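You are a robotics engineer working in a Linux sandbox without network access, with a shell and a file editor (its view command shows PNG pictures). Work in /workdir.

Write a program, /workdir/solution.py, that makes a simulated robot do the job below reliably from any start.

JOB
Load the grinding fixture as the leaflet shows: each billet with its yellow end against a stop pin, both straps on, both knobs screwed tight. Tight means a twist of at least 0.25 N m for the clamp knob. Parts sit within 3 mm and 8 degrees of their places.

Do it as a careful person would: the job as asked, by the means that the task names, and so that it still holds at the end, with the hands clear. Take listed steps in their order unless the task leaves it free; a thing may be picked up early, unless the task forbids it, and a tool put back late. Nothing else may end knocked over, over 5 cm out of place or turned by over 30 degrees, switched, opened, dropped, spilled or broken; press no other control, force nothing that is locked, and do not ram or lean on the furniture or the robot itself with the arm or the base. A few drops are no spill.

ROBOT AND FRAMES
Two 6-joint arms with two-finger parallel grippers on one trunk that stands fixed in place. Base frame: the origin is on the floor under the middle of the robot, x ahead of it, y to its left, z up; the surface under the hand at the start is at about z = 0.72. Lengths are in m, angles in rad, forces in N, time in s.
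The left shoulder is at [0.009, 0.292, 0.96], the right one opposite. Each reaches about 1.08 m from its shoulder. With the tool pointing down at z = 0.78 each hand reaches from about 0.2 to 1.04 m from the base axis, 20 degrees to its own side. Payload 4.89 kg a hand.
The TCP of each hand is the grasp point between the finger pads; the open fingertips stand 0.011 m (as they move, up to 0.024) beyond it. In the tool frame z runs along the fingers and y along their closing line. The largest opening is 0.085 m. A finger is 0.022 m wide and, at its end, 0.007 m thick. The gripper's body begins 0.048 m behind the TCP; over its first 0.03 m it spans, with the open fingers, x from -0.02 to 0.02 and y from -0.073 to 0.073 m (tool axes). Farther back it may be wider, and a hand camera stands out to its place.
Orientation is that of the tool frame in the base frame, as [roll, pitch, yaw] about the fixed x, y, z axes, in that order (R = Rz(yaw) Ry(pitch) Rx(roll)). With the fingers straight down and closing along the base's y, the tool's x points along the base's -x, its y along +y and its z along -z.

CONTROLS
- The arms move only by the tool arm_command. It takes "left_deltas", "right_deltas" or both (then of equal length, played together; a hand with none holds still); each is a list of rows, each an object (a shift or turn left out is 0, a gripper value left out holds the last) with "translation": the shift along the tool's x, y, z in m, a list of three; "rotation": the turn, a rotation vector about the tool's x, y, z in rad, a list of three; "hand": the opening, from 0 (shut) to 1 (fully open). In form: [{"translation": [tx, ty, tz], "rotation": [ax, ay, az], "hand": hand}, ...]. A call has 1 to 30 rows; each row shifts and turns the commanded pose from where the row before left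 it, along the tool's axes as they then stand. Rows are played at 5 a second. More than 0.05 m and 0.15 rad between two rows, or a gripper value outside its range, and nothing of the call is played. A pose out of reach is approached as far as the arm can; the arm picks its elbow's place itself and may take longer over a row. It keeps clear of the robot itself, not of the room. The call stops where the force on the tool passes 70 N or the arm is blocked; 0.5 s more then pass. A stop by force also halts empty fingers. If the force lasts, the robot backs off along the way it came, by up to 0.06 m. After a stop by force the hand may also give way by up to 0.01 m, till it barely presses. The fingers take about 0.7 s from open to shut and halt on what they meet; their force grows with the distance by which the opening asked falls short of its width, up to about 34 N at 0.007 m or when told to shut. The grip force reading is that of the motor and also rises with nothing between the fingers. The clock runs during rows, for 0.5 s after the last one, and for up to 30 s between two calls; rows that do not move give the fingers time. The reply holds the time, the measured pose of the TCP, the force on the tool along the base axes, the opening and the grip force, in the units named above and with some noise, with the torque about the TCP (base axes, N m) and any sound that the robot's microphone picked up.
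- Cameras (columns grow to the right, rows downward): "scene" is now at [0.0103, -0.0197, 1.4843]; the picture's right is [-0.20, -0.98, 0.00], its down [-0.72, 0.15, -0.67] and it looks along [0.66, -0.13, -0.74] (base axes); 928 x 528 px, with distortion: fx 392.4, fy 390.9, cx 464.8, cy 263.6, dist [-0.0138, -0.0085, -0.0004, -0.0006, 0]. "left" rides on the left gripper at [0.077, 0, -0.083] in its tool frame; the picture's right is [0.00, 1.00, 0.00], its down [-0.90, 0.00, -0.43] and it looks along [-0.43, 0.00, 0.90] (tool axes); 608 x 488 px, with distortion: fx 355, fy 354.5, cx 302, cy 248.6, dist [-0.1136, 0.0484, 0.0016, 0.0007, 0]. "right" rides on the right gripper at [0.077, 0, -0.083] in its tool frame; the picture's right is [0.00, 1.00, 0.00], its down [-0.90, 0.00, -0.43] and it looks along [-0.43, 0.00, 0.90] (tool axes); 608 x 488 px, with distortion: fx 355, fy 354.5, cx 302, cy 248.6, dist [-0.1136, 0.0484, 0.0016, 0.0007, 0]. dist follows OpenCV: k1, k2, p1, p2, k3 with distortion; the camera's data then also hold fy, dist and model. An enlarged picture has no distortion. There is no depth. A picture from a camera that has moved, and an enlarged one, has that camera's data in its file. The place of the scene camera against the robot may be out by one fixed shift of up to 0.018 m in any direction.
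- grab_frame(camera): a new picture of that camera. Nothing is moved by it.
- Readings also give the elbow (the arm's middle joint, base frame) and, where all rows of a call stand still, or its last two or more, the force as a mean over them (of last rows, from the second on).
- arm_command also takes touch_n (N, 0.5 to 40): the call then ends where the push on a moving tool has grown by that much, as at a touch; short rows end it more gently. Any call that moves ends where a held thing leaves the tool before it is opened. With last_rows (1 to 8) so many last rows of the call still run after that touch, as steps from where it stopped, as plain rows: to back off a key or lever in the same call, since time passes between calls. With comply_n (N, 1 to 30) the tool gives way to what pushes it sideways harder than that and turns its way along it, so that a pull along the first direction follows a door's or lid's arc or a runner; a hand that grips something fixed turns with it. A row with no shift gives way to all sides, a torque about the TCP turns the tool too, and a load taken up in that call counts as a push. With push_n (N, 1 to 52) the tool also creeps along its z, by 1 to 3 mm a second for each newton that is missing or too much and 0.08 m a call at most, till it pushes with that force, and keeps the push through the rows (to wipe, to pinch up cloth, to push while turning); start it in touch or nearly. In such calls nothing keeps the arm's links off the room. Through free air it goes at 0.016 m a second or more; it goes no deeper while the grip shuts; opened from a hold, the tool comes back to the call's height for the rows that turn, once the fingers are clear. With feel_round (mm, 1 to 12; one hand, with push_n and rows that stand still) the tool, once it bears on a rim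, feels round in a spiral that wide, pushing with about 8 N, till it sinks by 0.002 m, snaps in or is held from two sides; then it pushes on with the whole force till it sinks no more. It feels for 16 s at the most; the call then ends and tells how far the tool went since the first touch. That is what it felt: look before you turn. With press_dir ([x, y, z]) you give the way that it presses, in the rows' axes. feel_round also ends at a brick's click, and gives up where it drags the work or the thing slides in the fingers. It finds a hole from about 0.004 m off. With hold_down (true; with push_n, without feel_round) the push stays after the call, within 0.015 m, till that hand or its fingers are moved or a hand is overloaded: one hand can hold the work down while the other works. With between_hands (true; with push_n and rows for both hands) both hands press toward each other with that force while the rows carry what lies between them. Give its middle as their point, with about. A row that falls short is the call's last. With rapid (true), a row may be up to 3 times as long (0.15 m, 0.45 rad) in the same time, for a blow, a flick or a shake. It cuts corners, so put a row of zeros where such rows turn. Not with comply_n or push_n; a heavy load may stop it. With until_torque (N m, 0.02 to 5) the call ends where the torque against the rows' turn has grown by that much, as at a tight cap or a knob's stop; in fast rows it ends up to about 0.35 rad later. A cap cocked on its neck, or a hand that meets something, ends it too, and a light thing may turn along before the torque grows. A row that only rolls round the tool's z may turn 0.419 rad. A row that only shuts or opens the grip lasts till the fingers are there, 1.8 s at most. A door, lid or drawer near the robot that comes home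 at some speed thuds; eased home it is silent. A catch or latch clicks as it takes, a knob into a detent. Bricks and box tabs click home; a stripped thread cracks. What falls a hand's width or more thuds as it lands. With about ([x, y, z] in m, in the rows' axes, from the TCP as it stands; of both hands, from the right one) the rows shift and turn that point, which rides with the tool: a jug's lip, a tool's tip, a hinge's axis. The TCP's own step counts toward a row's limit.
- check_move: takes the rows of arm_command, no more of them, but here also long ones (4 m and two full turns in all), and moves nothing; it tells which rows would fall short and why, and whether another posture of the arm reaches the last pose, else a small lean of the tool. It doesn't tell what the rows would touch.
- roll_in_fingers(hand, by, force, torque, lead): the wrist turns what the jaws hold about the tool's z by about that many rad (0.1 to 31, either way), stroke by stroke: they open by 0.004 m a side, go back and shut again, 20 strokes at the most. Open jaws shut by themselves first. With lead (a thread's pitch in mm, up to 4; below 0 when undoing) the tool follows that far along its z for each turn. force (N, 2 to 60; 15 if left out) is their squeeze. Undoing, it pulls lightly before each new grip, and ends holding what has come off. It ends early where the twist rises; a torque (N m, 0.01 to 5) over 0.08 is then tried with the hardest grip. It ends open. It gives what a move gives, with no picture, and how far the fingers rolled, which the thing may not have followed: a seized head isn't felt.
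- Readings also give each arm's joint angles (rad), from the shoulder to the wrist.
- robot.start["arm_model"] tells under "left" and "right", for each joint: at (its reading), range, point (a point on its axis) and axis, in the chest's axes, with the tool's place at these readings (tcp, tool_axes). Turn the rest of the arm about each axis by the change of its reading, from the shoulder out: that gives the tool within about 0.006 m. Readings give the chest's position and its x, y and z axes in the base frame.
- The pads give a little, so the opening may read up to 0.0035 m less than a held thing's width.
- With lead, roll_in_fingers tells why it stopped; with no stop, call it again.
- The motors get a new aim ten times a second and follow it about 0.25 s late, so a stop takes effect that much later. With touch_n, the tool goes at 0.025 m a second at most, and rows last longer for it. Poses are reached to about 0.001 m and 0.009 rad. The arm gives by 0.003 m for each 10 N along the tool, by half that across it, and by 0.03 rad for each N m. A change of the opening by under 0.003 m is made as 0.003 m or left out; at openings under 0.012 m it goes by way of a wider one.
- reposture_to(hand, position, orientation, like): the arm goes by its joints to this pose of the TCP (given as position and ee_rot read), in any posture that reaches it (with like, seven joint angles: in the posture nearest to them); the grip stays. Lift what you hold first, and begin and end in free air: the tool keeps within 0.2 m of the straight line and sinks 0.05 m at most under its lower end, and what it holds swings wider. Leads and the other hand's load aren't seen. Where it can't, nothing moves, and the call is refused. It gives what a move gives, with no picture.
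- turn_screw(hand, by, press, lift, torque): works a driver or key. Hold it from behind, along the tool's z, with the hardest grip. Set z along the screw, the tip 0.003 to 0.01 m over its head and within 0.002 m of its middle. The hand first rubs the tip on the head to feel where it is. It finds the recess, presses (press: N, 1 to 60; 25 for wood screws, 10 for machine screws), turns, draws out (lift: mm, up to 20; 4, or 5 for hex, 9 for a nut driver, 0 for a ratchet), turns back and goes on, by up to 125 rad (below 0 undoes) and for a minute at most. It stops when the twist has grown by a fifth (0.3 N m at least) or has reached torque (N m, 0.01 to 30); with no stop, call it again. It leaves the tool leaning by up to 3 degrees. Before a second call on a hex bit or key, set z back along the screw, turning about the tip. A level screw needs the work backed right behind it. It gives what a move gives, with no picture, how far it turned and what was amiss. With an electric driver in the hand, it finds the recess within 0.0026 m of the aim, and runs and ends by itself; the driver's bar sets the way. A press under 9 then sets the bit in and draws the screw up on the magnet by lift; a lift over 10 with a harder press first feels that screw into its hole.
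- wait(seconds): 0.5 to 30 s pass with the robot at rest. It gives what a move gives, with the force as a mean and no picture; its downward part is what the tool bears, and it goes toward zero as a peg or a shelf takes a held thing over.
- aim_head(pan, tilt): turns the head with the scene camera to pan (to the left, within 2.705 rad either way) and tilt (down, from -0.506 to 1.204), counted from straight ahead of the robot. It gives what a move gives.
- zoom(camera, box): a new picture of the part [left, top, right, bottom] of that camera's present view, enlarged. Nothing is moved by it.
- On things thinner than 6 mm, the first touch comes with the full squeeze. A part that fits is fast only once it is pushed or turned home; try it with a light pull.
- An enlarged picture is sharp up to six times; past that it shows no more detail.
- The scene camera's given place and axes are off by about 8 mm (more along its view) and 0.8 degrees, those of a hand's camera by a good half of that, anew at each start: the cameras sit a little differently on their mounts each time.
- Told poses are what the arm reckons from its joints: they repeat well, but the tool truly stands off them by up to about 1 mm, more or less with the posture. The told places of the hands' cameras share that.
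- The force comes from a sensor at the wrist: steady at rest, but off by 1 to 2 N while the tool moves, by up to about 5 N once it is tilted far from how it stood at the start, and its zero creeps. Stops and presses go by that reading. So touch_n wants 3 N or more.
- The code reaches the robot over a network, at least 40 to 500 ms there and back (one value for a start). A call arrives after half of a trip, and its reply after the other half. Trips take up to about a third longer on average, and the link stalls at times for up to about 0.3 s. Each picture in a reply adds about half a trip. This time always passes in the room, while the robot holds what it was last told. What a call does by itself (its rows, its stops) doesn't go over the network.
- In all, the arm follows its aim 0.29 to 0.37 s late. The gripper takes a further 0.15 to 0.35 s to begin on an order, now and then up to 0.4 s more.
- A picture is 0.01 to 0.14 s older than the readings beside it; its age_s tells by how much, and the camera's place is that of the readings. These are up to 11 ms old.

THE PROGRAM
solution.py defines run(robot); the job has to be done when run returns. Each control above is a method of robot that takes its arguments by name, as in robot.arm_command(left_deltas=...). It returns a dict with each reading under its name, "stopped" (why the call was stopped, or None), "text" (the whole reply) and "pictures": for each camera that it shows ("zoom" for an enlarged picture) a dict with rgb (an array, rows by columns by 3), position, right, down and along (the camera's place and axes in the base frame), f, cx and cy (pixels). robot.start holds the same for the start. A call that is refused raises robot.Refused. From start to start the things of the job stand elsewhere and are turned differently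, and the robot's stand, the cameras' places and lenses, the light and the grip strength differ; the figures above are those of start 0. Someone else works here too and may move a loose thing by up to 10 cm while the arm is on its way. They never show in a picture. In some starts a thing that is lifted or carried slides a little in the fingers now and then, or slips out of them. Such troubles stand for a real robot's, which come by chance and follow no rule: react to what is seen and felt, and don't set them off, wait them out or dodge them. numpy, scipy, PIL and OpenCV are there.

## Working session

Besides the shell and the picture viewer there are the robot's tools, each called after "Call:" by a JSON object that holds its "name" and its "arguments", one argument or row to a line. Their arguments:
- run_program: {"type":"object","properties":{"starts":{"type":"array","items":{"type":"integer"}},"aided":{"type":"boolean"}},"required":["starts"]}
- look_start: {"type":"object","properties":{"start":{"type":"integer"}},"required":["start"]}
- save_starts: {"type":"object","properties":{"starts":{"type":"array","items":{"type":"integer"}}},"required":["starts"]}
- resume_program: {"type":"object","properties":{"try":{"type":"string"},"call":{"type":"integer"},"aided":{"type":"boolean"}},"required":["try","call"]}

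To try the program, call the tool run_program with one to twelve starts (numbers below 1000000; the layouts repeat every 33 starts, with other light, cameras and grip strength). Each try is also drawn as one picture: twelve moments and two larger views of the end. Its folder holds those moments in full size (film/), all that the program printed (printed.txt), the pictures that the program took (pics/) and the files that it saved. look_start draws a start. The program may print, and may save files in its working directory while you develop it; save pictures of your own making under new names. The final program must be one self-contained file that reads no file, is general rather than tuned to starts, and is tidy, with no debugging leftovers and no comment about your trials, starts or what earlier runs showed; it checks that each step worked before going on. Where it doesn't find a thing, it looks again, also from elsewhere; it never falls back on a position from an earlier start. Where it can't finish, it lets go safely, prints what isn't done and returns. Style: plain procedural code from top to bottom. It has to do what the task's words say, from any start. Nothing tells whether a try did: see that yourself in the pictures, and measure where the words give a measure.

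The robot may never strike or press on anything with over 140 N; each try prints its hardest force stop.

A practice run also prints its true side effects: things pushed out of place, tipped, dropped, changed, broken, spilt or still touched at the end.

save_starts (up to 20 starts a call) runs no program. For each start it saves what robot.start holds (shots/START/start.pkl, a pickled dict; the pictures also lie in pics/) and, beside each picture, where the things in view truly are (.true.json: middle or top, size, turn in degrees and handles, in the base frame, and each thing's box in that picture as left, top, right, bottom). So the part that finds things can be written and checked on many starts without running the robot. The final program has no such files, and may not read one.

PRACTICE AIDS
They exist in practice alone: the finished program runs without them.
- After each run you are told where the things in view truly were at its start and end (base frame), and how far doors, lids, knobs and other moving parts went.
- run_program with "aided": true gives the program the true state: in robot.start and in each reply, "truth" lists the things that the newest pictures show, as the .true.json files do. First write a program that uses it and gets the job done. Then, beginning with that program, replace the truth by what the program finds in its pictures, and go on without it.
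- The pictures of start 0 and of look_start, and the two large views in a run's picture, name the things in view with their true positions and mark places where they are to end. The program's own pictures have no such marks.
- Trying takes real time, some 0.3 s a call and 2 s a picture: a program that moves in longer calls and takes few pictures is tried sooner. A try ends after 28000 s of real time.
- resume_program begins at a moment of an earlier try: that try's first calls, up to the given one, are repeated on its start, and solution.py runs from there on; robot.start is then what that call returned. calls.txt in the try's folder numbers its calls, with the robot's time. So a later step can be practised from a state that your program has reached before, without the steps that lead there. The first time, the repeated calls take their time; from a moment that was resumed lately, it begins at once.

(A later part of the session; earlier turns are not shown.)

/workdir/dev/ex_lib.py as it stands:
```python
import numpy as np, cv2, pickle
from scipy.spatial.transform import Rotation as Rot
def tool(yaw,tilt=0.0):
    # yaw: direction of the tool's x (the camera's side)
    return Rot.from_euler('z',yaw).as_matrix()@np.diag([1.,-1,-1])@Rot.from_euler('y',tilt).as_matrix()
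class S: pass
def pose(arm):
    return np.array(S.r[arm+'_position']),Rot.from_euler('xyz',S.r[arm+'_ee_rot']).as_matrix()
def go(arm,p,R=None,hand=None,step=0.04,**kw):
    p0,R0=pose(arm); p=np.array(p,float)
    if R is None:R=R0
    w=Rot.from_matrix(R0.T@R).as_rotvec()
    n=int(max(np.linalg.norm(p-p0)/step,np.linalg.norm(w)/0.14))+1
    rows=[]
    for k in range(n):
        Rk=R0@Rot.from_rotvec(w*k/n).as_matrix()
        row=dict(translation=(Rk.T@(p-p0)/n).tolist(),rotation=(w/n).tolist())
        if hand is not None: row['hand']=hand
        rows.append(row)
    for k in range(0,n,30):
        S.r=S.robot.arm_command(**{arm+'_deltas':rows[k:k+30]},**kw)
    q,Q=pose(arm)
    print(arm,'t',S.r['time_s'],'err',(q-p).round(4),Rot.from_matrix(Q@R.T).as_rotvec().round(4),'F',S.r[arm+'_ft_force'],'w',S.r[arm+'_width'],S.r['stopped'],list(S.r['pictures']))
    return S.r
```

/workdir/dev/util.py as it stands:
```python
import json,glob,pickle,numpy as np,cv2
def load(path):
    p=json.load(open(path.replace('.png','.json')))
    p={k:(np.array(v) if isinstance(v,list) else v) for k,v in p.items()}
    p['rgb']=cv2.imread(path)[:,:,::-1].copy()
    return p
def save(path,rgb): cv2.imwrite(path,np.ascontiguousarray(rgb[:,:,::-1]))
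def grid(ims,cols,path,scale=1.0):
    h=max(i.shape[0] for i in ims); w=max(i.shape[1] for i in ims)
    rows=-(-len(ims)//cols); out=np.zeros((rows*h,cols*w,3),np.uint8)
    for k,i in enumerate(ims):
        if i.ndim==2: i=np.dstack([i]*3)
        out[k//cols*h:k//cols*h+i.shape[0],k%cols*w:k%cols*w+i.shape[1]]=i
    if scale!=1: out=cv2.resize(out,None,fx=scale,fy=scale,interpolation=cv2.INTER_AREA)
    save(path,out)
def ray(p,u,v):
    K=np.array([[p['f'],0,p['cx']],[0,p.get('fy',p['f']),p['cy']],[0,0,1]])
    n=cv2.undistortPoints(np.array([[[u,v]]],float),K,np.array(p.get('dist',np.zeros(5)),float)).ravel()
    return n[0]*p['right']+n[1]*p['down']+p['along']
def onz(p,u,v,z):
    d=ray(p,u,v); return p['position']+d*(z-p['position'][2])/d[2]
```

```bash
cd /workdir; head -30 runs/003_start0/printed.txt; cat runs/003_start0/calls.txt | cut -c1-200| head; ls runs/003_start0/pics/*.png; python3 -c "
import sys; sys.path.insert(0,'dev')
from util import *
fs=sorted(glob.glob('runs/003_start0/pics/*.png'))[3:]
ims=[load(f)['rgb'] for f in fs]
grid([ims[i] for i in (0,1,2,3,4,5)],3,'/tmp/a.png')
"
```

```text
left t 3.0 err [ 0.0005  0.0007 -0.0007] [-0.0042 -0.001  -0.    ] F [0.1, -0.6, -0.5] w 0.0853 None []
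time_s: 3.0
left_position: [0.4505, 0.5007, 1.0993]
left_ee_rot: [-3.138, 0.002, -3.14]
left_ft_force: [0.1, -0.6, -0.5]
left_ft_torque: [0.11, 0.0, -0.01]
left_width: 0.0853
left_gripper_force: 0.1
left_joint angles: [-0.548, -0.276, 0.0, 1.918, 1.642, 1.567, -0.546]
left_elbow: [-0.0351, 0.3541, 1.3689]
right_position: [0.621, -0.4764, 1.0565]
right_ee_rot: [-3.14, 0.002, -3.14]
right_ft_force: [0.0, -0.2, 0.0]
right_ft_torque: [0.02, 0.0, 0.0]
right_width: 0.0853
right_gripper_force: 0.1
right_joint angles: [-0.34, 0.15, 0.0, 1.63, 1.784, 1.573, -0.34]
right_elbow: [0.123, -0.4351, 1.3799]
left joints allow a turn about the tool's z of: [2.443, -3.491]
chest position: [-0.0, 0.0002, 0.9599]
chest axes: [[1.0, 0.0001, 0.0], [-0.0001, 1.0, 0.0], [0.0, 0.0, 1.0]]
head pan, tilt: [-0.201, 0.831]
right t 5.1 err [0.0002 0.0001 0.    ] [-0.0036 -0.002   0.0006] F [-0.3, -0.5, 0.2] w 0.0853 None []
right t 7.3 err [-0.0008  0.0004  0.0005] [ 0.0038  0.0089 -0.0012] F [-0.2, 0.2, -0.1] w 0.0853 None []
right t 8.4 err [ 0.0004 -0.     -0.001 ] [ 0.0032 -0.0018 -0.0022] F [-0.4, 0.0, 0.3] w 0.0853 None []
[0.248, 0.71, 0.0, 1.229, 1.941, 1.569, 1.035]
1.86 times; it has an f, cx and cy of its own {'position': array([ 0.6943, -0.0539,  0.9822]), 'right': array([0.7083, 0.7059, 0.0046]), 'down': array([ 0.6363, -0.6413,  0.4289]), 'along': array([ 0.3057, -0.3008, -0.9034]), 'f': 659.3, 'cx': 603.3, 'cy': 297.7, 'age_s': 0.026} (486, 608, 3)
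right t 10.4 err [-0.0003 -0.0004  0.0004] [ 0.0018 -0.0004 -0.0022] F [-0.2, 0.4, 0.0] w 0.0853 None []
right t 11.5 err [0.0002 0.0003 0.0006] [-0.0047  0.0004  0.0068] F [-0.3, 0.5, 0.4] w 0.0853 None []
[0.229, 0.766, 0.0, 1.234, 2.0, 1.576, 1.007]
1 3.0 s arm_command
2 5.1 s arm_command
3 7.3 s arm_command
4 8.4 s arm_command
5 8.6 s grab_frame
6 8.8 s zoom
7 9.1 s zoom
8 10.4 s arm_command
9 11.5 s arm_command
10 11.7 s grab_frame
runs/003_start0/pics/000_left.png
runs/003_start0/pics/000_right.png
runs/003_start0/pics/000_scene.png
runs/003_start0/pics/006_right.png
runs/003_start0/pics/007_zoom.png
runs/003_start0/pics/008_zoom.png
runs/003_start0/pics/012_right.png
runs/003_start0/pics/013_zoom.png
runs/003_start0/pics/014_zoom.png
runs/003_start0/pics/018_right.png
runs/003_start0/pics/019_zoom.png
runs/003_start0/pics/020_zoom.png
runs/003_start0/pics/024_right.png
runs/003_start0/pics/025_zoom.png
runs/003_start0/pics/026_zoom.png
runs/003_start0/pics/027_zoom.png
```

View /tmp/a.png

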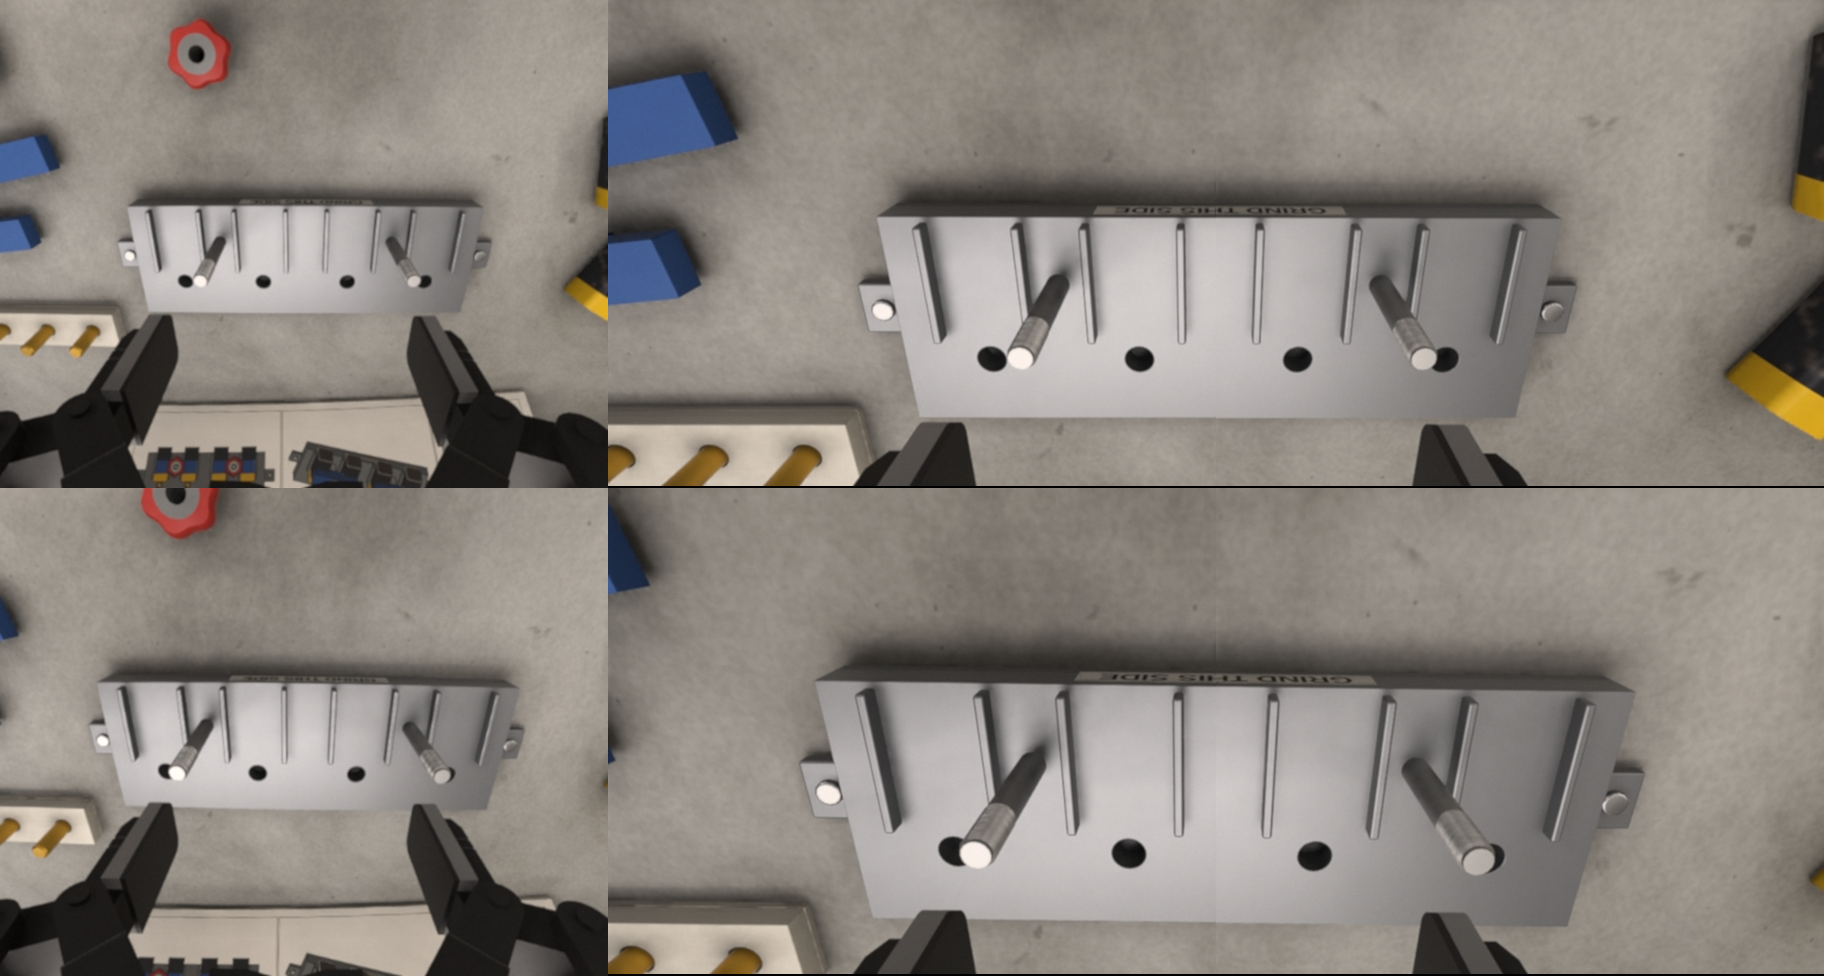

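```bash
cd /workdir; python3 -c "
import sys; sys.path.insert(0,'dev')
from util import *
fs=['019_zoom','020_zoom','025_zoom','026_zoom']
ims=[load('runs/003_start0/pics/'+f+'.png')['rgb'] for f in fs]
grid(ims,2,'/tmp/a.png')
"
```

```text
(no output)
```

View /tmp/a.png

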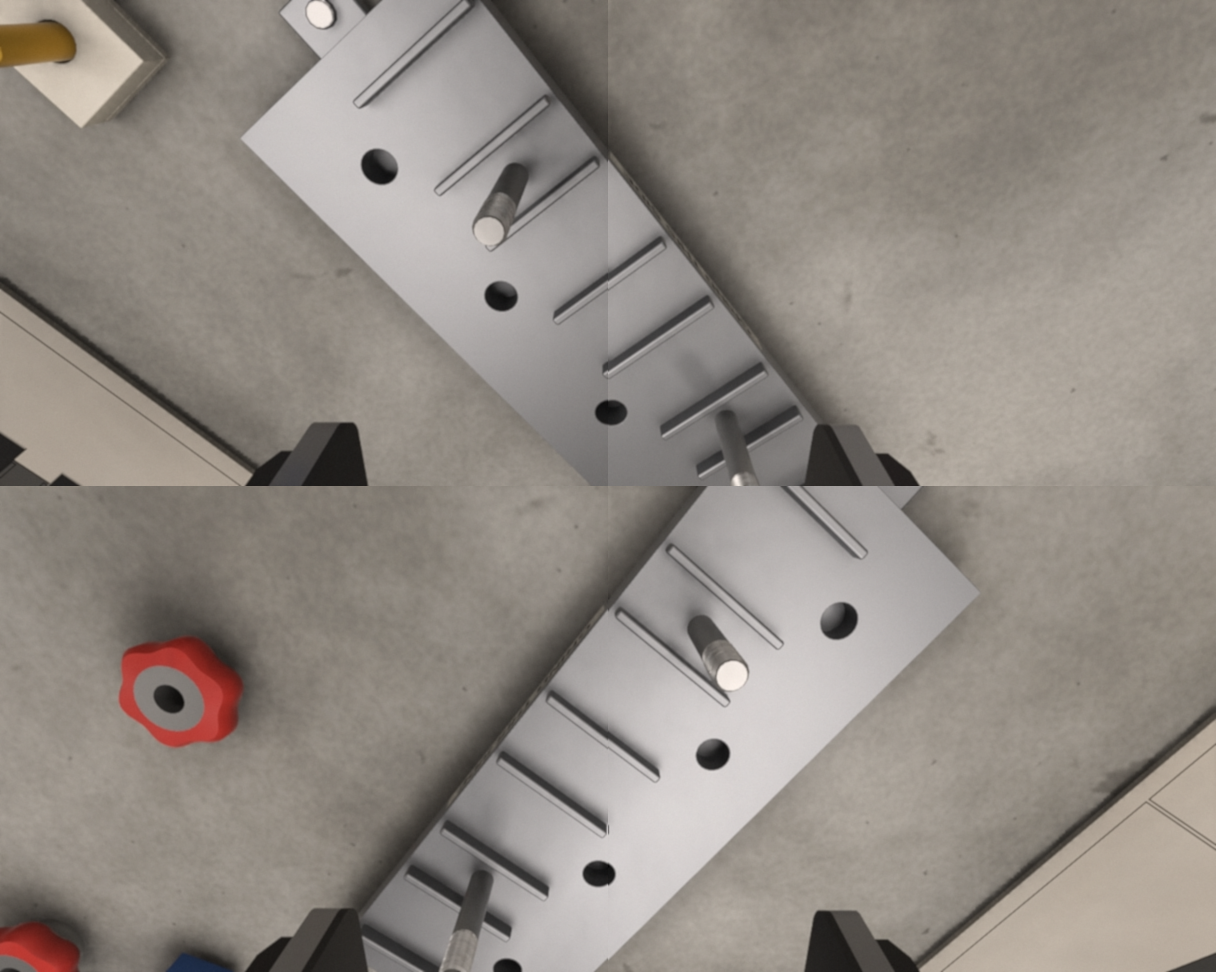

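View /workdir/runs/003_start0/pics/027_zoom.png

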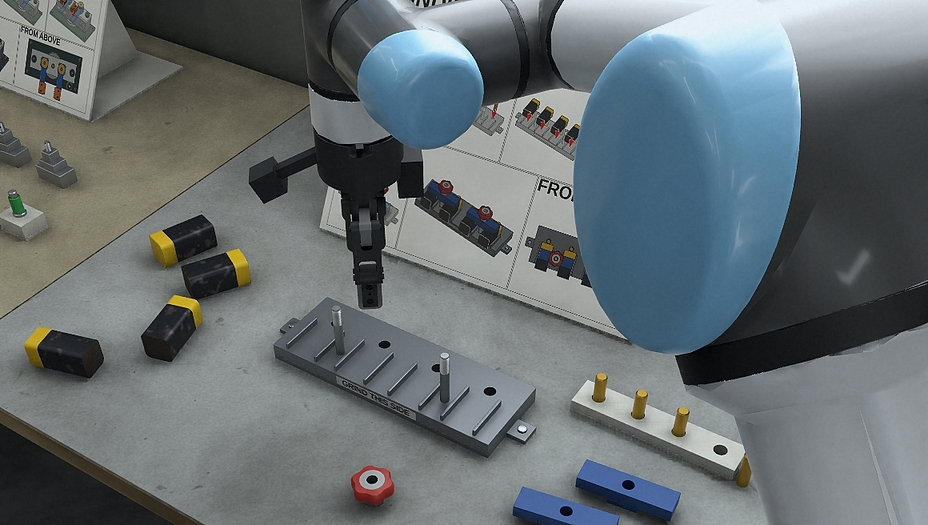

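```bash
cd /workdir; cat > /tmp/m.py <<'E'
import sys; sys.path.insert(0,'/workdir/dev')
from util import *
from scipy.optimize import least_squares
from scipy.spatial.transform import Rotation as Rot
P={k:load(f'runs/003_start0/pics/{k:03d}_zoom.png') for k in (7,8,13,14,19,20,25,26)}
obs=[]
def add(k,ox,oy,**kw):
    for n,(u,v) in kw.items(): obs.append((k,n,u-ox,v-oy))
add(7,608,0,h3=(1139.3,358.5),s2=(1020,357),c3=(877,216),c2=(919,416),b2=(882.5,311))
add(8,1216,0,h2=(1297,359),s1=(1422.5,358),c4=(1561,218),c1=(1516,417),b1=(1552.5,312))
add(13,608,488,h3=(1128.7,853.3),s2=(975.5,854.5),c3=(816,682),c2=(874,917),b2=(828,793))
add(14,1216,488,h2=(1314.3,856),s1=(1477,860),c4=(1635,691),c1=(1567,926),b1=(1616,803.5))
add(19,0,0,h4=(379.3,166.3),h3=(501,296),s2=(488.5,229),c2=(241,138),b2=(320,13))
add(25,0,486,h3=(598,873.5),k=(168.5,699))
add(26,608,486,h1=(838.5,620.5),h2=(712.7,754),s1=(731.5,675),c1=(979,592))
names=sorted(set(o[1] for o in obs if o[1]!='k'))
obs=[o for o in obs if o[1]!='k']
def cam(p,x):
    A=np.array([p['right'],p['down'],p['along']]).T
    return p['position']+A@x[:3],A@Rot.from_rotvec(x[3:6]).as_matrix()
def res(x):
    X=dict(zip(names,x[6:].reshape(-1,3)));r=[]
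    for k,n,u,v in obs:
        c,A=cam(P[k],x); q=A.T@(X[n]-c)
        r+=[q[0]/q[2]*P[k]['f']+P[k]['cx']-u,q[1]/q[2]*P[k]['f']+P[k]['cy']-v]
    r+=list(x[:3]/0.004)+list(x[3:6]/0.008)
    zs=np.array([X[n][2] for n in names if n[0] in 'hc']); r+=list((zs-zs.mean())/0.0002)
    return np.array(r)
x0=np.r_[np.zeros(6),np.tile([0.77,-0.13,0.74],len(names))]
s=least_squares(res,x0); print(s.x[:6].round(4),np.abs(s.fun).max(),s.fun.std())
X=dict(zip(names,s.x[6:].reshape(-1,3)))
o=(X['s1']+X['s2'])/2; ex=X['s2']-X['s1']; ex[2]=0; ex/=np.linalg.norm(ex); ey=np.cross([0,0,1],ex); o[2]=0
print(o,np.degrees(np.arctan2(ex[1],ex[0])))
F=np.array([ex,ey,[0,0,1]])
for n in names: print(n,(F@(X[n]-o)*1000).round(1))
zt=X['h2'][2]
ims=[]
for z in (zt,zt+0.006):
  gx,gy=np.meshgrid(np.arange(-160,160,0.2)/1000,np.arange(70,-40,-0.2)/1000)
  W=o+gx[...,None]*ex+gy[...,None]*ey+[0,0,z]
  out=np.zeros(gx.shape+(3,),np.uint8)
  for k in (13,14):
    c,A=cam(P[k],s.x); q=(W-c)@A
    u=(q[...,0]/q[...,2]*P[k]['f']+P[k]['cx']).astype('f4'); v=(q[...,1]/q[...,2]*P[k]['f']+P[k]['cy']).astype('f4')
    out=np.maximum(out,cv2.remap(P[k]['rgb'],u,v,cv2.INTER_LINEAR))
  for t in range(-150,151,10): cv2.line(out,(int((t+160)*5),0),(int((t+160)*5),15 if t%50 else 550),(255,0,0),1)
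  for t in range(-30,61,10): cv2.line(out,(0,(70-t)*5),(15 if t else 1600,(70-t)*5),(255,0,0),1)
  ims.append(out)
grid(ims,1,'/tmp/a.png')
E
python3 /tmp/m.py
```

```text
Traceback (most recent call last):
  File "/tmp/m.py", line 14, in <module>
    add(25,0,486,h3=(598,873.5),k=(168.5,699))
    ~~~^^^^^^^^^^^^^^^^^^^^^^^^^^^^^^^^^^^^^^^
TypeError: add() got multiple values for argument 'k'
```

View /tmp/a.png

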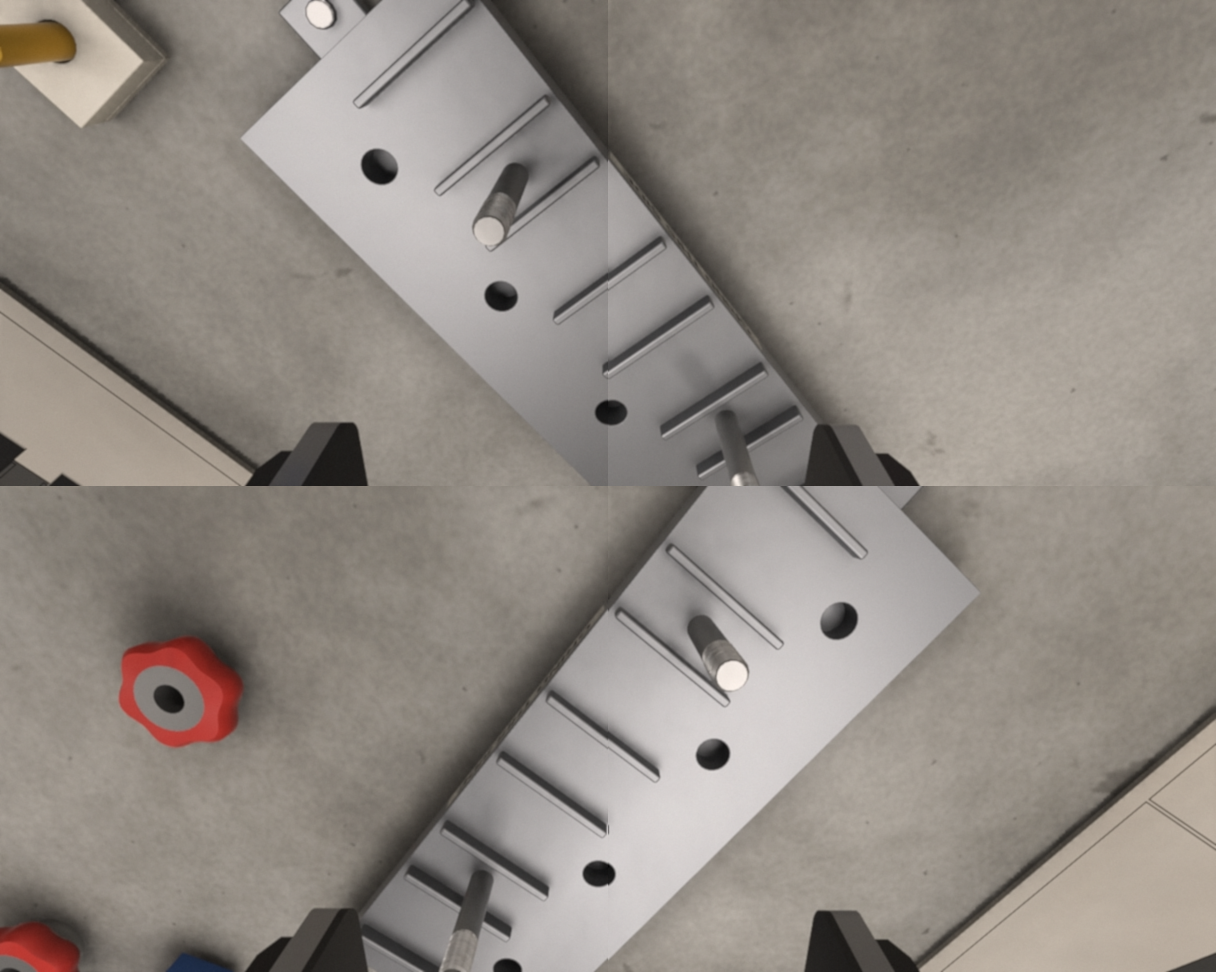

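```bash
cd /workdir; sed -i 's/,k=(168.5,699)//' /tmp/m.py; python3 /tmp/m.py
```

```text
[ 0.0029 -0.0053 -0.0017  0.0126  0.0051 -0.0039] 1.574661492521284 0.43825524212912376
[ 0.77352007 -0.12190444  0.        ] -135.04965399668623
b1 [-145.4   15.4  723.4]
b2 [148.   18.  717.9]
c1 [-136.2   66.1  729.6]
c2 [135.4  66.1 729.5]
c3 [135.2 -29.  729.5]
c4 [-136.1  -29.3  729.5]
h1 [-99.   35.6 729.5]
h2 [-34.4  35.7 729.5]
h3 [ 34.1  35.7 729.5]
h4 [ 98.6  35.8 729.5]
s1 [-66.7   0.  790.5]
s2 [ 66.7   0.  790.4]
```

```bash
cd /workdir/dev; cat > ex2.py <<'E'
def touch(arm,d,n=3):
    S.r=S.robot.arm_command(**{arm+'_deltas':[dict(translation=[0,0,d/30])]*30},touch_n=n)
    S.r2=S.r
    print('touch',S.r[arm+'_position'],S.r[arm+'_ft_force'],S.r['stopped'],S.r['time_s'])
    S.r=S.robot.wait(seconds=0.5)
    print('   then',S.r[arm+'_position'],S.r[arm+'_ft_force'])
def run(robot):
    S.robot=robot; S.r=robot.start
    go('left',[0.45,0.5,1.1])
    c=np.array([0.7735,-0.122,0.74])+0.02*np.array([0.707,-0.707,0])
    a=np.radians(135)
    go('right',[0.6,-0.25,1.05],tool(np.pi))
    log=[]
    for yaw,tilt,h,ox,oy in [(a,0,0.16,0.03,0),(a,0,0.16,0.12,0),(a,0,0.16,0.08,0.06),(a,0,0.16,0.08,-0.06),(a,0,0.26,0.12,0),(a,0,0.11,0.04,0),(a+1.2,0,0.18,0.09,0),(a-1.2,0,0.18,0.09,0),(a,0.3,0.16,0.03,0),(a,-0.3,0.16,0.03,0)]:
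        R=tool(yaw,tilt); Y=tool(yaw)
        p=c+[0,0,h]+Y[:,0]*ox+Y[:,1]*oy
        go('right',p,R)
        S.r=robot.wait(seconds=0.5)
        r=robot.grab_frame(camera='right')
        print([k for k in r if k!='truth'])
        log.append((pose('right'),r['pictures']['right']))
    pickle.dump(log,open('log.pkl','wb'))
    R=tool(a); ex=np.array([-0.707,-0.707,0]); ey=np.array([0.707,-0.707,0]); o=np.array([0.7735,-0.122,0])
    for h in (1.0,0.6,0.4,0.15,0.0):
        go('right',o-ey*0.08+[0,0,0.85],R,hand=h); go('right',o-ey*0.08+[0,0,0.85],R,hand=h)
        robot.grab_frame(camera='right')
        go('right',o-ey*0.08+ex*0.03+[0,0,0.77],R)
        touch('right',0.06)
        go('right',o-ey*0.08+[0,0,0.85],R)
    go('right',o+ey*0.052+[0,0,0.85],R);go('right',o+ey*0.052+[0,0,0.785],R); touch('right',0.05)
    go('right',o+ey*0.052+[0,0,0.85],R);go('right',o+ex*0.064+[0,0,0.85],R); touch('right',0.05)
    go('right',o+ex*0.064+[0,0,0.87],R);go('right',o+ex*0.0125+[0,0,0.87],R); go('right',o+ex*0.0125+[0,0,0.79],R);touch('right',0.05)
    go('right',o+[0,0,0.87],R)
E
cat ex_lib.py ex2.py > ../solution.py
```

```text
(no output)
```

Call:
{"name": "run_program", "arguments": {
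  "starts": [0],
  "aided": true
}}

```text
start 0: the program ran to its end; ended at 124 s after 81 calls; force stops 0; side effects: none; picture: runs/004_start0/film.png
truly, at the start (base frame, m): stop pin middle [0.699, -0.323, 0.745], turned -135.0 degrees; short billet middle [0.885, 0.214, 0.736], turned -30.0 degrees; stop pin middle [0.668, -0.354, 0.745], turned -135.0 degrees; short billet middle [0.901, 0.1, 0.736], turned -121.0 degrees; stop pin middle [0.637, -0.385, 0.745], turned -135.0 degrees; short billet middle [1.06, 0.082, 0.736], turned 26.0 degrees; stop pin middle [0.573, -0.428, 0.741], turned -132.0 degrees; short billet middle [0.986, 0.047, 0.736], turned -164.0 degrees; clamp strap middle [0.561, -0.247, 0.73], turned -124.0 degrees; clamp strap middle [0.579, -0.313, 0.73], turned -129.0 degrees; clamp knob middle [0.631, -0.079, 0.733], turned -87.0 degrees; clamp knob middle [0.517, -0.192, 0.733], turned 156.0 degrees
truly, at the end (base frame, m): stop pin middle [0.699, -0.323, 0.745], turned -135.0 degrees; short billet middle [0.885, 0.214, 0.736], turned -30.0 degrees; stop pin middle [0.668, -0.354, 0.745], turned -135.0 degrees; short billet middle [0.901, 0.1, 0.736], turned -121.0 degrees; stop pin middle [0.637, -0.385, 0.745], turned -135.0 degrees; short billet middle [1.06, 0.082, 0.736], turned 26.0 degrees; stop pin middle [0.573, -0.428, 0.741], turned -132.0 degrees; short billet middle [0.986, 0.047, 0.736], turned -164.0 degrees; clamp strap middle [0.561, -0.247, 0.73], turned -124.0 degrees; clamp strap middle [0.579, -0.313, 0.73], turned -129.0 degrees; clamp knob middle [0.631, -0.079, 0.733], turned -87.0 degrees; clamp knob middle [0.517, -0.192, 0.733], turned 156.0 degrees; leaflet middle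 [0.997, -0.302, 0.853], turned -133.0 degrees
 the row's line, as far along as the tool got 84.4
   then [0.696, -0.0872, 0.7449] [0.0, 0.7, 1.0]
right t 87.0 err [-0.      0.0001 -0.0004] [ 0.0003 -0.0003  0.0038] F [-0.8, 0.4, 0.3] w 0.0125 None []
right t 88.8 err [ 0.0002 -0.0001  0.0005] [ 0.0003 -0.0003  0.0038] F [-0.5, 0.2, 0.3] w 0.0 None []
right t 89.9 err [ 0.0001  0.     -0.0006] [ 0.0003 -0.0003 -0.0052] F [-0.1, 0.1, 0.4] w 0.0 None []
right t 91.6 err [-0.0008 -0.0004  0.0003] [ 0.0003 -0.0003 -0.0052] F [-0.2, 0.4, 0.5] w 0.0 None []
touch [0.6953, -0.0869, 0.7444] [0.1, 0.4, 1.3] stopped in row 15 (right hand): the force on the tool changed by as much as was asked; the commanded pose now lies on the row's line, as far along as the tool got 95.4
   then [0.6953, -0.0869, 0.7444] [-0.4, 0.0, 0.6]
right t 98.0 err [ 0.0006  0.0009 -0.0006] [-0.0047  0.0075  0.0018] F [-0.7, 0.4, -0.1] w 0.0 None []
right t 99.7 err [-0.0001 -0.0006  0.0005] [ 0.0025 -0.0025  0.0018] F [-0.5, 0.3, 0.5] w 0.0 None []
right t 100.9 err [0.0003 0.0001 0.0008] [-0.0003 -0.0025  0.0018] F [0.0, 0.4, 0.8] w 0.0 None []
touch [0.811, -0.1585, 0.7649] [-1.0, 0.4, 0.7] stopped in row 14 (right hand): the force on the tool changed by as much as was asked; the commanded pose now lies on the row's line, as far along as the tool got 104.5
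   then [0.811, -0.1584, 0.7649] [-0.7, 0.5, 0.1]
right t 107.1 err [-0.0003  0.0004 -0.0002] [-0.0061  0.0061  0.0018] F [0.1, 0.2, 0.0] w 0.0 None []
right t 108.6 err [-0.0001 -0.0001 -0.0003] [ 0.0018 -0.0061  0.0018] F [0.0, 0.6, 0.5] w 0.0 None []
touch [0.7284, -0.1672, 0.8255] [-0.1, -0.1, 1.4] stopped in row 17 (right hand): the force on the tool changed by as much as was asked; the commanded pose now lies on the row's line, as far along as the tool got 112.6
   then [0.7284, -0.1672, 0.8256] [-0.5, 0.2, 0.5]
right t 115.1 err [-0.0001 -0.0003 -0.0001] [ 0.0032  0.001  -0.0032] F [-0.4, 0.6, 0.0] w 0.0 None []
right t 116.4 err [0.0001 0.0004 0.    ] [ 0.0003  0.0025 -0.0032] F [-0.1, -0.2, 1.1] w 0.0 None []
right t 117.9 err [ 0.0005 -0.0001 -0.0002] [-0.0011  0.0011  0.0048] F [-0.3, 0.8, 0.4] w 0.0 None []
touch [0.7657, -0.1309, 0.7725] [0.0, 0.5, 1.7] stopped in row 13 (right hand): the force on the tool changed by as much as was asked; the commanded pose now lies on the row's line, as far along as the tool got 121.2
   then [0.7656, -0.1309, 0.7725] [-0.1, 0.4, 0.9]
right t 123.8 err [-0.0008  0.0001 -0.0004] [-0.001  -0.0018 -0.0032] F [0.1, 0.0, 0.2] w 0.0 None []
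```

```bash
cd /workdir; d=$(ls -d runs/* | tail -1); ls $d $d/pics | grep -v json | tr '\n' ' '; grep -A1 touch $d/printed.txt; grep "^\[" $d/printed.txt | head -1; grep "w 0.0[0-7]" $d/printed.txt | awk '{print $(NF-2)}' | uniq
```

```text
runs/004_start0: calls.txt film film.png log.pkl pics printed.txt solution.py  runs/004_start0/pics: 000_left.png 000_right.png 000_scene.png 006_right.png 010_right.png 013_right.png 017_right.png 020_right.png 024_right.png 028_right.png 032_right.png 035_right.png 039_right.png 042_right.png 052_right.png 061_right.png 070_right.png 079_right.png touch [0.6952, -0.0863, 0.7315] [0.1, 0.0, 1.7] stopped in row 22 (right hand): the force on the tool changed by as much as was asked; the commanded pose now lies on the row's line, as far along as the tool got 51.0
   then [0.6953, -0.0863, 0.7316] [-0.4, 0.0, 1.5]
--
touch [0.6964, -0.0868, 0.7413] [-0.4, 0.7, 1.0] stopped in row 17 (right hand): the force on the tool changed by as much as was asked; the commanded pose now lies on the row's line, as far along as the tool got 62.4
   then [0.6964, -0.0868, 0.7414] [-0.6, 0.6, 0.5]
--
touch [0.6961, -0.0867, 0.7437] [-0.2, 0.2, 0.8] stopped in row 16 (right hand): the force on the tool changed by as much as was asked; the commanded pose now lies on the row's line, as far along as the tool got 73.5
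   then [0.6961, -0.0867, 0.7437] [0.0, -0.1, 0.6]
--
touch [0.696, -0.0872, 0.7449] [-0.8, 0.2, 1.5] stopped in row 15 (right hand): the force on the tool changed by as much as was asked; the commanded pose now lies on the row's line, as far along as the tool got 84.4
   then [0.696, -0.0872, 0.7449] [0.0, 0.7, 1.0]
--
touch [0.6953, -0.0869, 0.7444] [0.1, 0.4, 1.3] stopped in row 15 (right hand): the force on the tool changed by as much as was asked; the commanded pose now lies on the row's line, as far along as the tool got 95.4
   then [0.6953, -0.0869, 0.7444] [-0.4, 0.0, 0.6]
--
touch [0.811, -0.1585, 0.7649] [-1.0, 0.4, 0.7] stopped in row 14 (right hand): the force on the tool changed by as much as was asked; the commanded pose now lies on the row's line, as far along as the tool got 104.5
   then [0.811, -0.1584, 0.7649] [-0.7, 0.5, 0.1]
--
touch [0.7284, -0.1672, 0.8255] [-0.1, -0.1, 1.4] stopped in row 17 (right hand): the force on the tool changed by as much as was asked; the commanded pose now lies on the row's line, as far along as the tool got 112.6
   then [0.7284, -0.1672, 0.8256] [-0.5, 0.2, 0.5]
--
touch [0.7657, -0.1309, 0.7725] [0.0, 0.5, 1.7] stopped in row 13 (right hand): the force on the tool changed by as much as was asked; the commanded pose now lies on the row's line, as far along as the tool got 121.2
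   then [0.7656, -0.1309, 0.7725] [-0.1, 0.4, 0.9]
['stopped', 'text', 'taken', 'pictures']
0.0512
0.0343
0.0125
```

```bash
cd /workdir; cat > dev/geo.py <<'E'
import sys; sys.path.insert(0,'/workdir/dev')
from util import *
from scipy.optimize import least_squares
from scipy.spatial.transform import Rotation as Rot
from scipy.ndimage import map_coordinates, gaussian_filter
log=pickle.load(open('runs/004_start0/log.pkl','rb'))
P=[p for _,p in log]+[load(f'runs/003_start0/pics/{k:03d}_zoom.png') for k in (7,8,13,14,19,20,25,26)]
for (p,R),c in log[:3]: print(R.T@(c['position']-p),(R.T@np.array([c['right'],c['down'],c['along']]).T).round(4).ravel())
def proj(p,x,W):
    A=np.array([p['right'],p['down'],p['along']]).T
    c,A=p['position']+A@x[:3],A@Rot.from_rotvec(x[3:6]).as_matrix()
    q=(W-c)@A; a=q[...,0]/q[...,2]; b=q[...,1]/q[...,2]
    k1,k2,p1,p2,k3=p.get('dist',np.zeros(5)); r=a*a+b*b; g=1+r*(k1+r*(k2+r*k3))
    return np.stack([p['cx']+p['f']*(a*g+2*p1*a*b+p2*(r+2*a*a)),p['cy']+p.get('fy',p['f'])*(b*g+p1*(r+2*b*b)+2*p2*a*b)],-1)
names='x y yaw z h1 h2 hy hr sx sz sr L back front'.split()
def model(g):
    x,y,yaw,z,h1,h2,hy,hr,sx,sz,sr,L,back,front=g
    t=np.linspace(0,2*np.pi,24,endpoint=False); n=np.c_[np.cos(t),np.sin(t),0*t]
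    Q=[];N=[];S=[]
    for hx in (-h2,-h1,h1,h2): Q.append([hx,hy,z]+hr*n);N.append(n);S+=[1]*24
    for hx in (-sx,sx): Q.append([hx,0,sz]+sr*n);N.append(n);S+=[-1]*24
    s=np.linspace(-.95,.95,24)
    Q.append(np.c_[s*L,0*s+back,0*s+z]);N.append(np.tile([0,1,0],(24,1)));S+=[0]*24
    Q.append(np.c_[s*L,0*s+front,0*s+z]);N.append(np.tile([0,-1,0],(24,1)));S+=[-1]*24
    for k in(-1,1):
        Q.append(np.c_[0*s+k*L,(back+front)/2+s*(back-front)/2,0*s+z]);N.append(np.tile([k,0,0],(24,1)));S+=[0]*24
    R=Rot.from_euler('z',yaw).as_matrix()
    return np.vstack(Q)@R.T+[x,y,0],np.vstack(N)@R.T,np.array(S)
g=np.array([0.7735,-0.1219,np.radians(-135),0.74,0.033,0.095,0.034,0.0065,0.064,0.80,0.0045,0.13,0.063,-0.028])
x=np.r_[np.zeros(6),g]
G=[gaussian_filter(p['rgb'].mean(2),0.6) for p in P]
for rng in (0.005,0.004,0.003,0.002,0.001,0.001,0.0008):
    Q,N,S=model(x[6:]);M=[]
    for p,gr in zip(P,G):
        u=proj(p,x,Q); T=np.cross([0,0,1],N); t=proj(p,x,Q+1e-4*T)-u; n=np.c_[t[:,1],-t[:,0]]; n/=np.linalg.norm(n,axis=1)[:,None]
        n*=np.sign(((proj(p,x,Q+1e-4*N)-u)*n).sum(1))[:,None]
        r=max(2,rng*p['f']/0.25); s=np.arange(-r,r+.01,0.1)
        pts=u[:,None]+s[None,:,None]*n[:,None]
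        f=lambda d:map_coordinates(gr,[(pts+d*n[:,None])[...,1],(pts+d*n[:,None])[...,0]],order=3,mode='nearest')
        d=f(0.5)-f(-0.5); d=np.where(S[:,None]==0,abs(d),d*S[:,None])
        k=d.argmax(1); ok=(d.max(1)>6)&(k>0)&(k<len(s)-1)&(u[:,0]>5)&(u[:,1]>5)&(u[:,0]<600)&(u[:,1]<480)
        M.append((ok,(u+s[k,None]*n)[ok],n[ok]))
    def res(x):
        Q=model(x[6:])[0]
        return np.concatenate([((proj(p,x,Q[ok])-u)*n).sum(1) for p,(ok,u,n) in zip(P,M)]+[x[:3]/0.004,x[3:6]/0.008])
    s=least_squares(res,x,loss='cauchy',f_scale=max(0.5,rng*500),x_scale=1e-3); x=s.x
    print(len(s.fun),np.median(abs(s.fun)).round(3),x[:6].round(4),dict(zip(names,(x[6:]*1000).round(2).tolist())))
for p,(ok,u,n) in zip(P,M):
    r=((proj(p,x,model(x[6:])[0][ok])-u)*n).sum(1); print(len(r),np.median(abs(r)).round(2),np.linalg.lstsq(n[abs(r)<2],r[abs(r)<2],rcond=None)[0].round(2))
R=Rot.from_euler('z',x[8]).as_matrix(); ims=[]
for z in (x[9]+0.008,):
  gx,gy=np.meshgrid(np.arange(-160,160,0.2)/1000,np.arange(70,-40,-0.2)/1000)
  W=np.dstack([gx,gy,gx*0+z])@R.T+[x[6],x[7],0]
  out=np.zeros(gx.shape+(3,),np.uint8)
  for p in P[12:14]:
    u=proj(p,x,W).astype('f4'); out=np.maximum(out,cv2.remap(p['rgb'],u[...,0],u[...,1],cv2.INTER_LINEAR))
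  for t in range(-150,151,10): cv2.line(out,(int((t+160)*5),0),(int((t+160)*5),15 if t%50 else 550),(255,0,0),1)
  for t in range(-30,61,10): cv2.line(out,(0,(70-t)*5),(15 if t else 1600,(70-t)*5),(255,0,0),1)
  ims.append(out)
grid(ims,1,'/tmp/b.png')
E
python3 dev/geo.py
```

```text
[ 0.07561431  0.00013164 -0.08274925] [-6.000e-04 -9.028e-01 -4.302e-01  1.000e+00 -1.400e-03  1.200e-03
 -1.800e-03 -4.302e-01  9.027e-01]
[ 0.07625119  0.00020127 -0.08294809] [-6.000e-04 -9.029e-01 -4.300e-01  1.000e+00 -1.400e-03  1.500e-03
 -1.900e-03 -4.300e-01  9.028e-01]
[ 7.61544411e-02  2.52043938e-05 -8.28016332e-02] [ 1.000e-04 -9.031e-01 -4.296e-01  1.000e+00 -5.000e-04  1.000e-03
 -1.200e-03 -4.295e-01  9.030e-01]
1685 0.831 [ 0.0015 -0.001  -0.0065  0.0113  0.0098 -0.0074] {'x': 773.72, 'y': -121.66, 'yaw': -2352.9, 'z': 739.65, 'h1': 33.78, 'h2': 97.75, 'hy': 35.91, 'hr': 4.08, 'sx': 65.63, 'sz': 799.25, 'sr': 3.28, 'L': 133.69, 'back': 65.49, 'front': -28.6}
2865 0.28 [ 0.0028 -0.0007 -0.0095  0.0127  0.0066 -0.0081] {'x': 773.64, 'y': -121.58, 'yaw': -2353.57, 'z': 740.07, 'h1': 34.05, 'h2': 98.25, 'hy': 35.61, 'hr': 6.09, 'sx': 66.11, 'sz': 801.5, 'sr': 3.92, 'L': 135.12, 'back': 66.17, 'front': -28.84}
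2852 0.263 [ 0.0029 -0.0007 -0.0095  0.0128  0.0064 -0.0081] {'x': 773.63, 'y': -121.57, 'yaw': -2353.6, 'z': 740.1, 'h1': 34.05, 'h2': 98.19, 'hy': 35.64, 'hr': 6.14, 'sx': 66.07, 'sz': 801.6, 'sr': 4.0, 'L': 135.1, 'back': 66.19, 'front': -28.81}
2813 0.254 [ 0.0029 -0.0007 -0.0096  0.0127  0.0065 -0.008 ] {'x': 773.63, 'y': -121.57, 'yaw': -2353.68, 'z': 740.16, 'h1': 34.04, 'h2': 98.16, 'hy': 35.65, 'hr': 6.14, 'sx': 66.06, 'sz': 801.67, 'sr': 4.0, 'L': 135.07, 'back': 66.2, 'front': -28.8}
2779 0.264 [ 0.0029 -0.0006 -0.0096  0.0126  0.0064 -0.0078] {'x': 773.65, 'y': -121.58, 'yaw': -2353.79, 'z': 740.25, 'h1': 34.03, 'h2': 98.16, 'hy': 35.64, 'hr': 6.12, 'sx': 66.05, 'sz': 801.74, 'sr': 3.99, 'L': 135.04, 'back': 66.2, 'front': -28.81}
2781 0.26 [ 0.0029 -0.0006 -0.0096  0.0126  0.0064 -0.0078] {'x': 773.65, 'y': -121.58, 'yaw': -2353.79, 'z': 740.24, 'h1': 34.04, 'h2': 98.16, 'hy': 35.65, 'hr': 6.12, 'sx': 66.05, 'sz': 801.73, 'sr': 3.99, 'L': 135.04, 'back': 66.2, 'front': -28.81}
2781 0.283 [ 0.0029 -0.0006 -0.0096  0.0126  0.0064 -0.0078] {'x': 773.65, 'y': -121.58, 'yaw': -2353.79, 'z': 740.25, 'h1': 34.03, 'h2': 98.16, 'hy': 35.64, 'hr': 6.12, 'sx': 66.05, 'sz': 801.73, 'sr': 3.98, 'L': 135.04, 'back': 66.19, 'front': -28.81}
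219 0.2 [ 0.17 -0.14]
184 0.3 [-0.17  0.19]
206 0.2 [ 0.19 -0.08]
207 0.3 [-0.04  0.03]
221 0.3 [-0.02  0.06]
190 0.2 [-0.07 -0.08]
223 0.2 [ 0.19 -0.15]
226 0.3 [0.24 0.11]
186 0.2 [0.08 0.1 ]
210 0.2 [0.18 0.06]
119 0.21 [-0.1 -0.2]
93 0.19 [-0.19 -0.13]
110 0.49 [-0.36  0.34]
95 0.48 [-0.44  0.43]
114 0.42 [-0.03 -0.03]
24 0.17 [0.14 0.  ]
38 0.25 [-0.22 -0.16]
110 0.49 [-0.02 -0.51]
```

View /tmp/b.png

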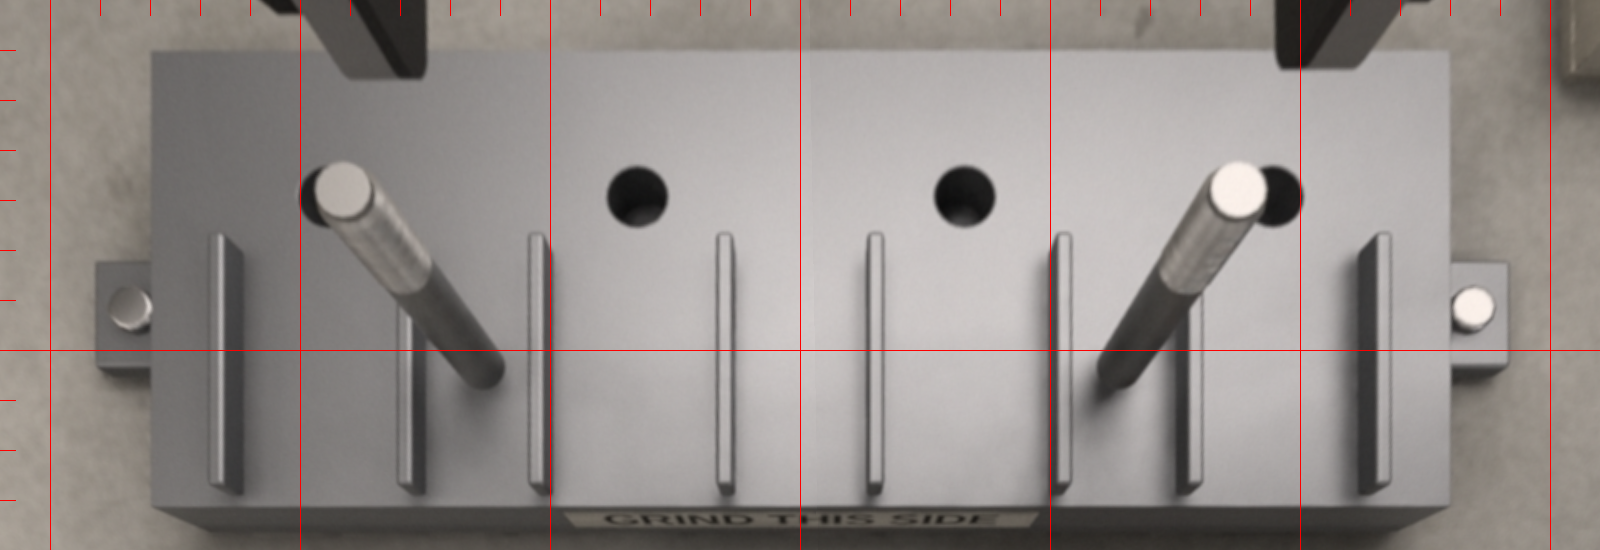

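```bash
cd /workdir/dev; cat > ex_lib.py <<'E'
import numpy as np, cv2, pickle, time
from scipy.spatial.transform import Rotation as Rot
def tool(yaw,tilt=0.0):
    return Rot.from_euler('z',yaw).as_matrix()@np.diag([1.,-1,-1])@Rot.from_euler('y',tilt).as_matrix()
class S: cmd={}
def pose(arm):
    return np.array(S.r[arm+'_position']),Rot.from_euler('xyz',S.r[arm+'_ee_rot']).as_matrix()
def rep(arm,tag=''):
    print(tag,arm,'t',S.r['time_s'],'p',S.r[arm+'_position'],'F',S.r[arm+'_ft_force'],'M',S.r[arm+'_ft_torque'],'w',S.r[arm+'_width'],S.r[arm+'_gripper_force'],(S.r['stopped'] or '')[:150],[l for l in S.r['text'].split('\n') if not l.startswith(('left','right','chest','head','time','stopped'))])
def go(arm,p,R=None,hand=None,step=0.04,quiet=False,**kw):
    p0,R0=S.cmd.get(arm) or pose(arm); p=np.array(p,float)
    if R is None:R=R0
    w=Rot.from_matrix(R0.T@R).as_rotvec()
    n=int(max(np.linalg.norm(p-p0)/step,np.linalg.norm(w)/0.14))+1
    rows=[]
    for k in range(n):
        Rk=R0@Rot.from_rotvec(w*k/n).as_matrix()
        row=dict(translation=(Rk.T@(p-p0)/n).tolist(),rotation=(w/n).tolist())
        if hand is not None: row['hand']=hand
        rows.append(row)
    for k in range(0,n,30):
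        S.r=S.robot.arm_command(**{arm+'_deltas':rows[k:k+30]},**kw)
        if S.r['stopped']: break
    q,Q=pose(arm)
    S.cmd[arm]=None if S.r['stopped'] or 'push_n' in kw or 'comply_n' in kw else (p,R)
    if not quiet: rep(arm,'err %s %s'%(((q-p)*1000).round(1),(Rot.from_matrix(Q@R.T).as_rotvec()*1000).round(0)))
    return S.r
def grip(arm,w):
    S.r=S.robot.arm_command(**{arm+'_deltas':[dict(hand=min(1,w/0.085))]}); rep(arm,'grip')
E
cat > ex3.py <<'E'
def run(robot):
    S.robot=robot; S.r=robot.start
    t=time.time()
    c=np.array([0.5,-0.1,0.95])
    go('right',c,tool(np.pi))
    for d in ([0,0,.02],[0,0,0],[.003,0,0],[0,0,0],[0,0.0015,0],[0,0,0],[0.0005,0,0],[0.001,0,0],[0,0,0],[0,0,.05],[0,0,0],[0,0,0]):
        go('right',c+d)
    # left camera looks along -y at the right gripper
    def look(cam,at):
        a=at-cam; a/=np.linalg.norm(a); r=np.cross(a,[0,0,1.]); r/=np.linalg.norm(r); r=-r; d=np.cross(a,r)
        A=np.array([r,d,a]).T; M=np.array([[0,1,0],[-0.9026,0,-0.4305],[-0.4305,0,0.9026]]).T
        R=A@M.T; return cam-R@[0.077,0,-0.083],R
    p,R=look(c+[0,0.33,0.05],c+[0,0,0.05]); print(p,R)
    go('left',[0.45,0.3,1.1],tool(-np.pi/2-0.8)); go('left',[0.45,0.3,1.1],tool(np.pi/2+0.8)) if R[1,0]>0 else None
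    go('left',p,R)
    for yaw in (np.pi,np.pi/2):
        go('right',c,tool(yaw))
        for w in (0.085,0.033,0.012):
            grip('right',w)
            r=robot.zoom(camera='left',box=[152,100,452,340])
    print(time.time()-t)
E
cat ex_lib.py ex3.py > ../solution.py
```

```text
(no output)
```

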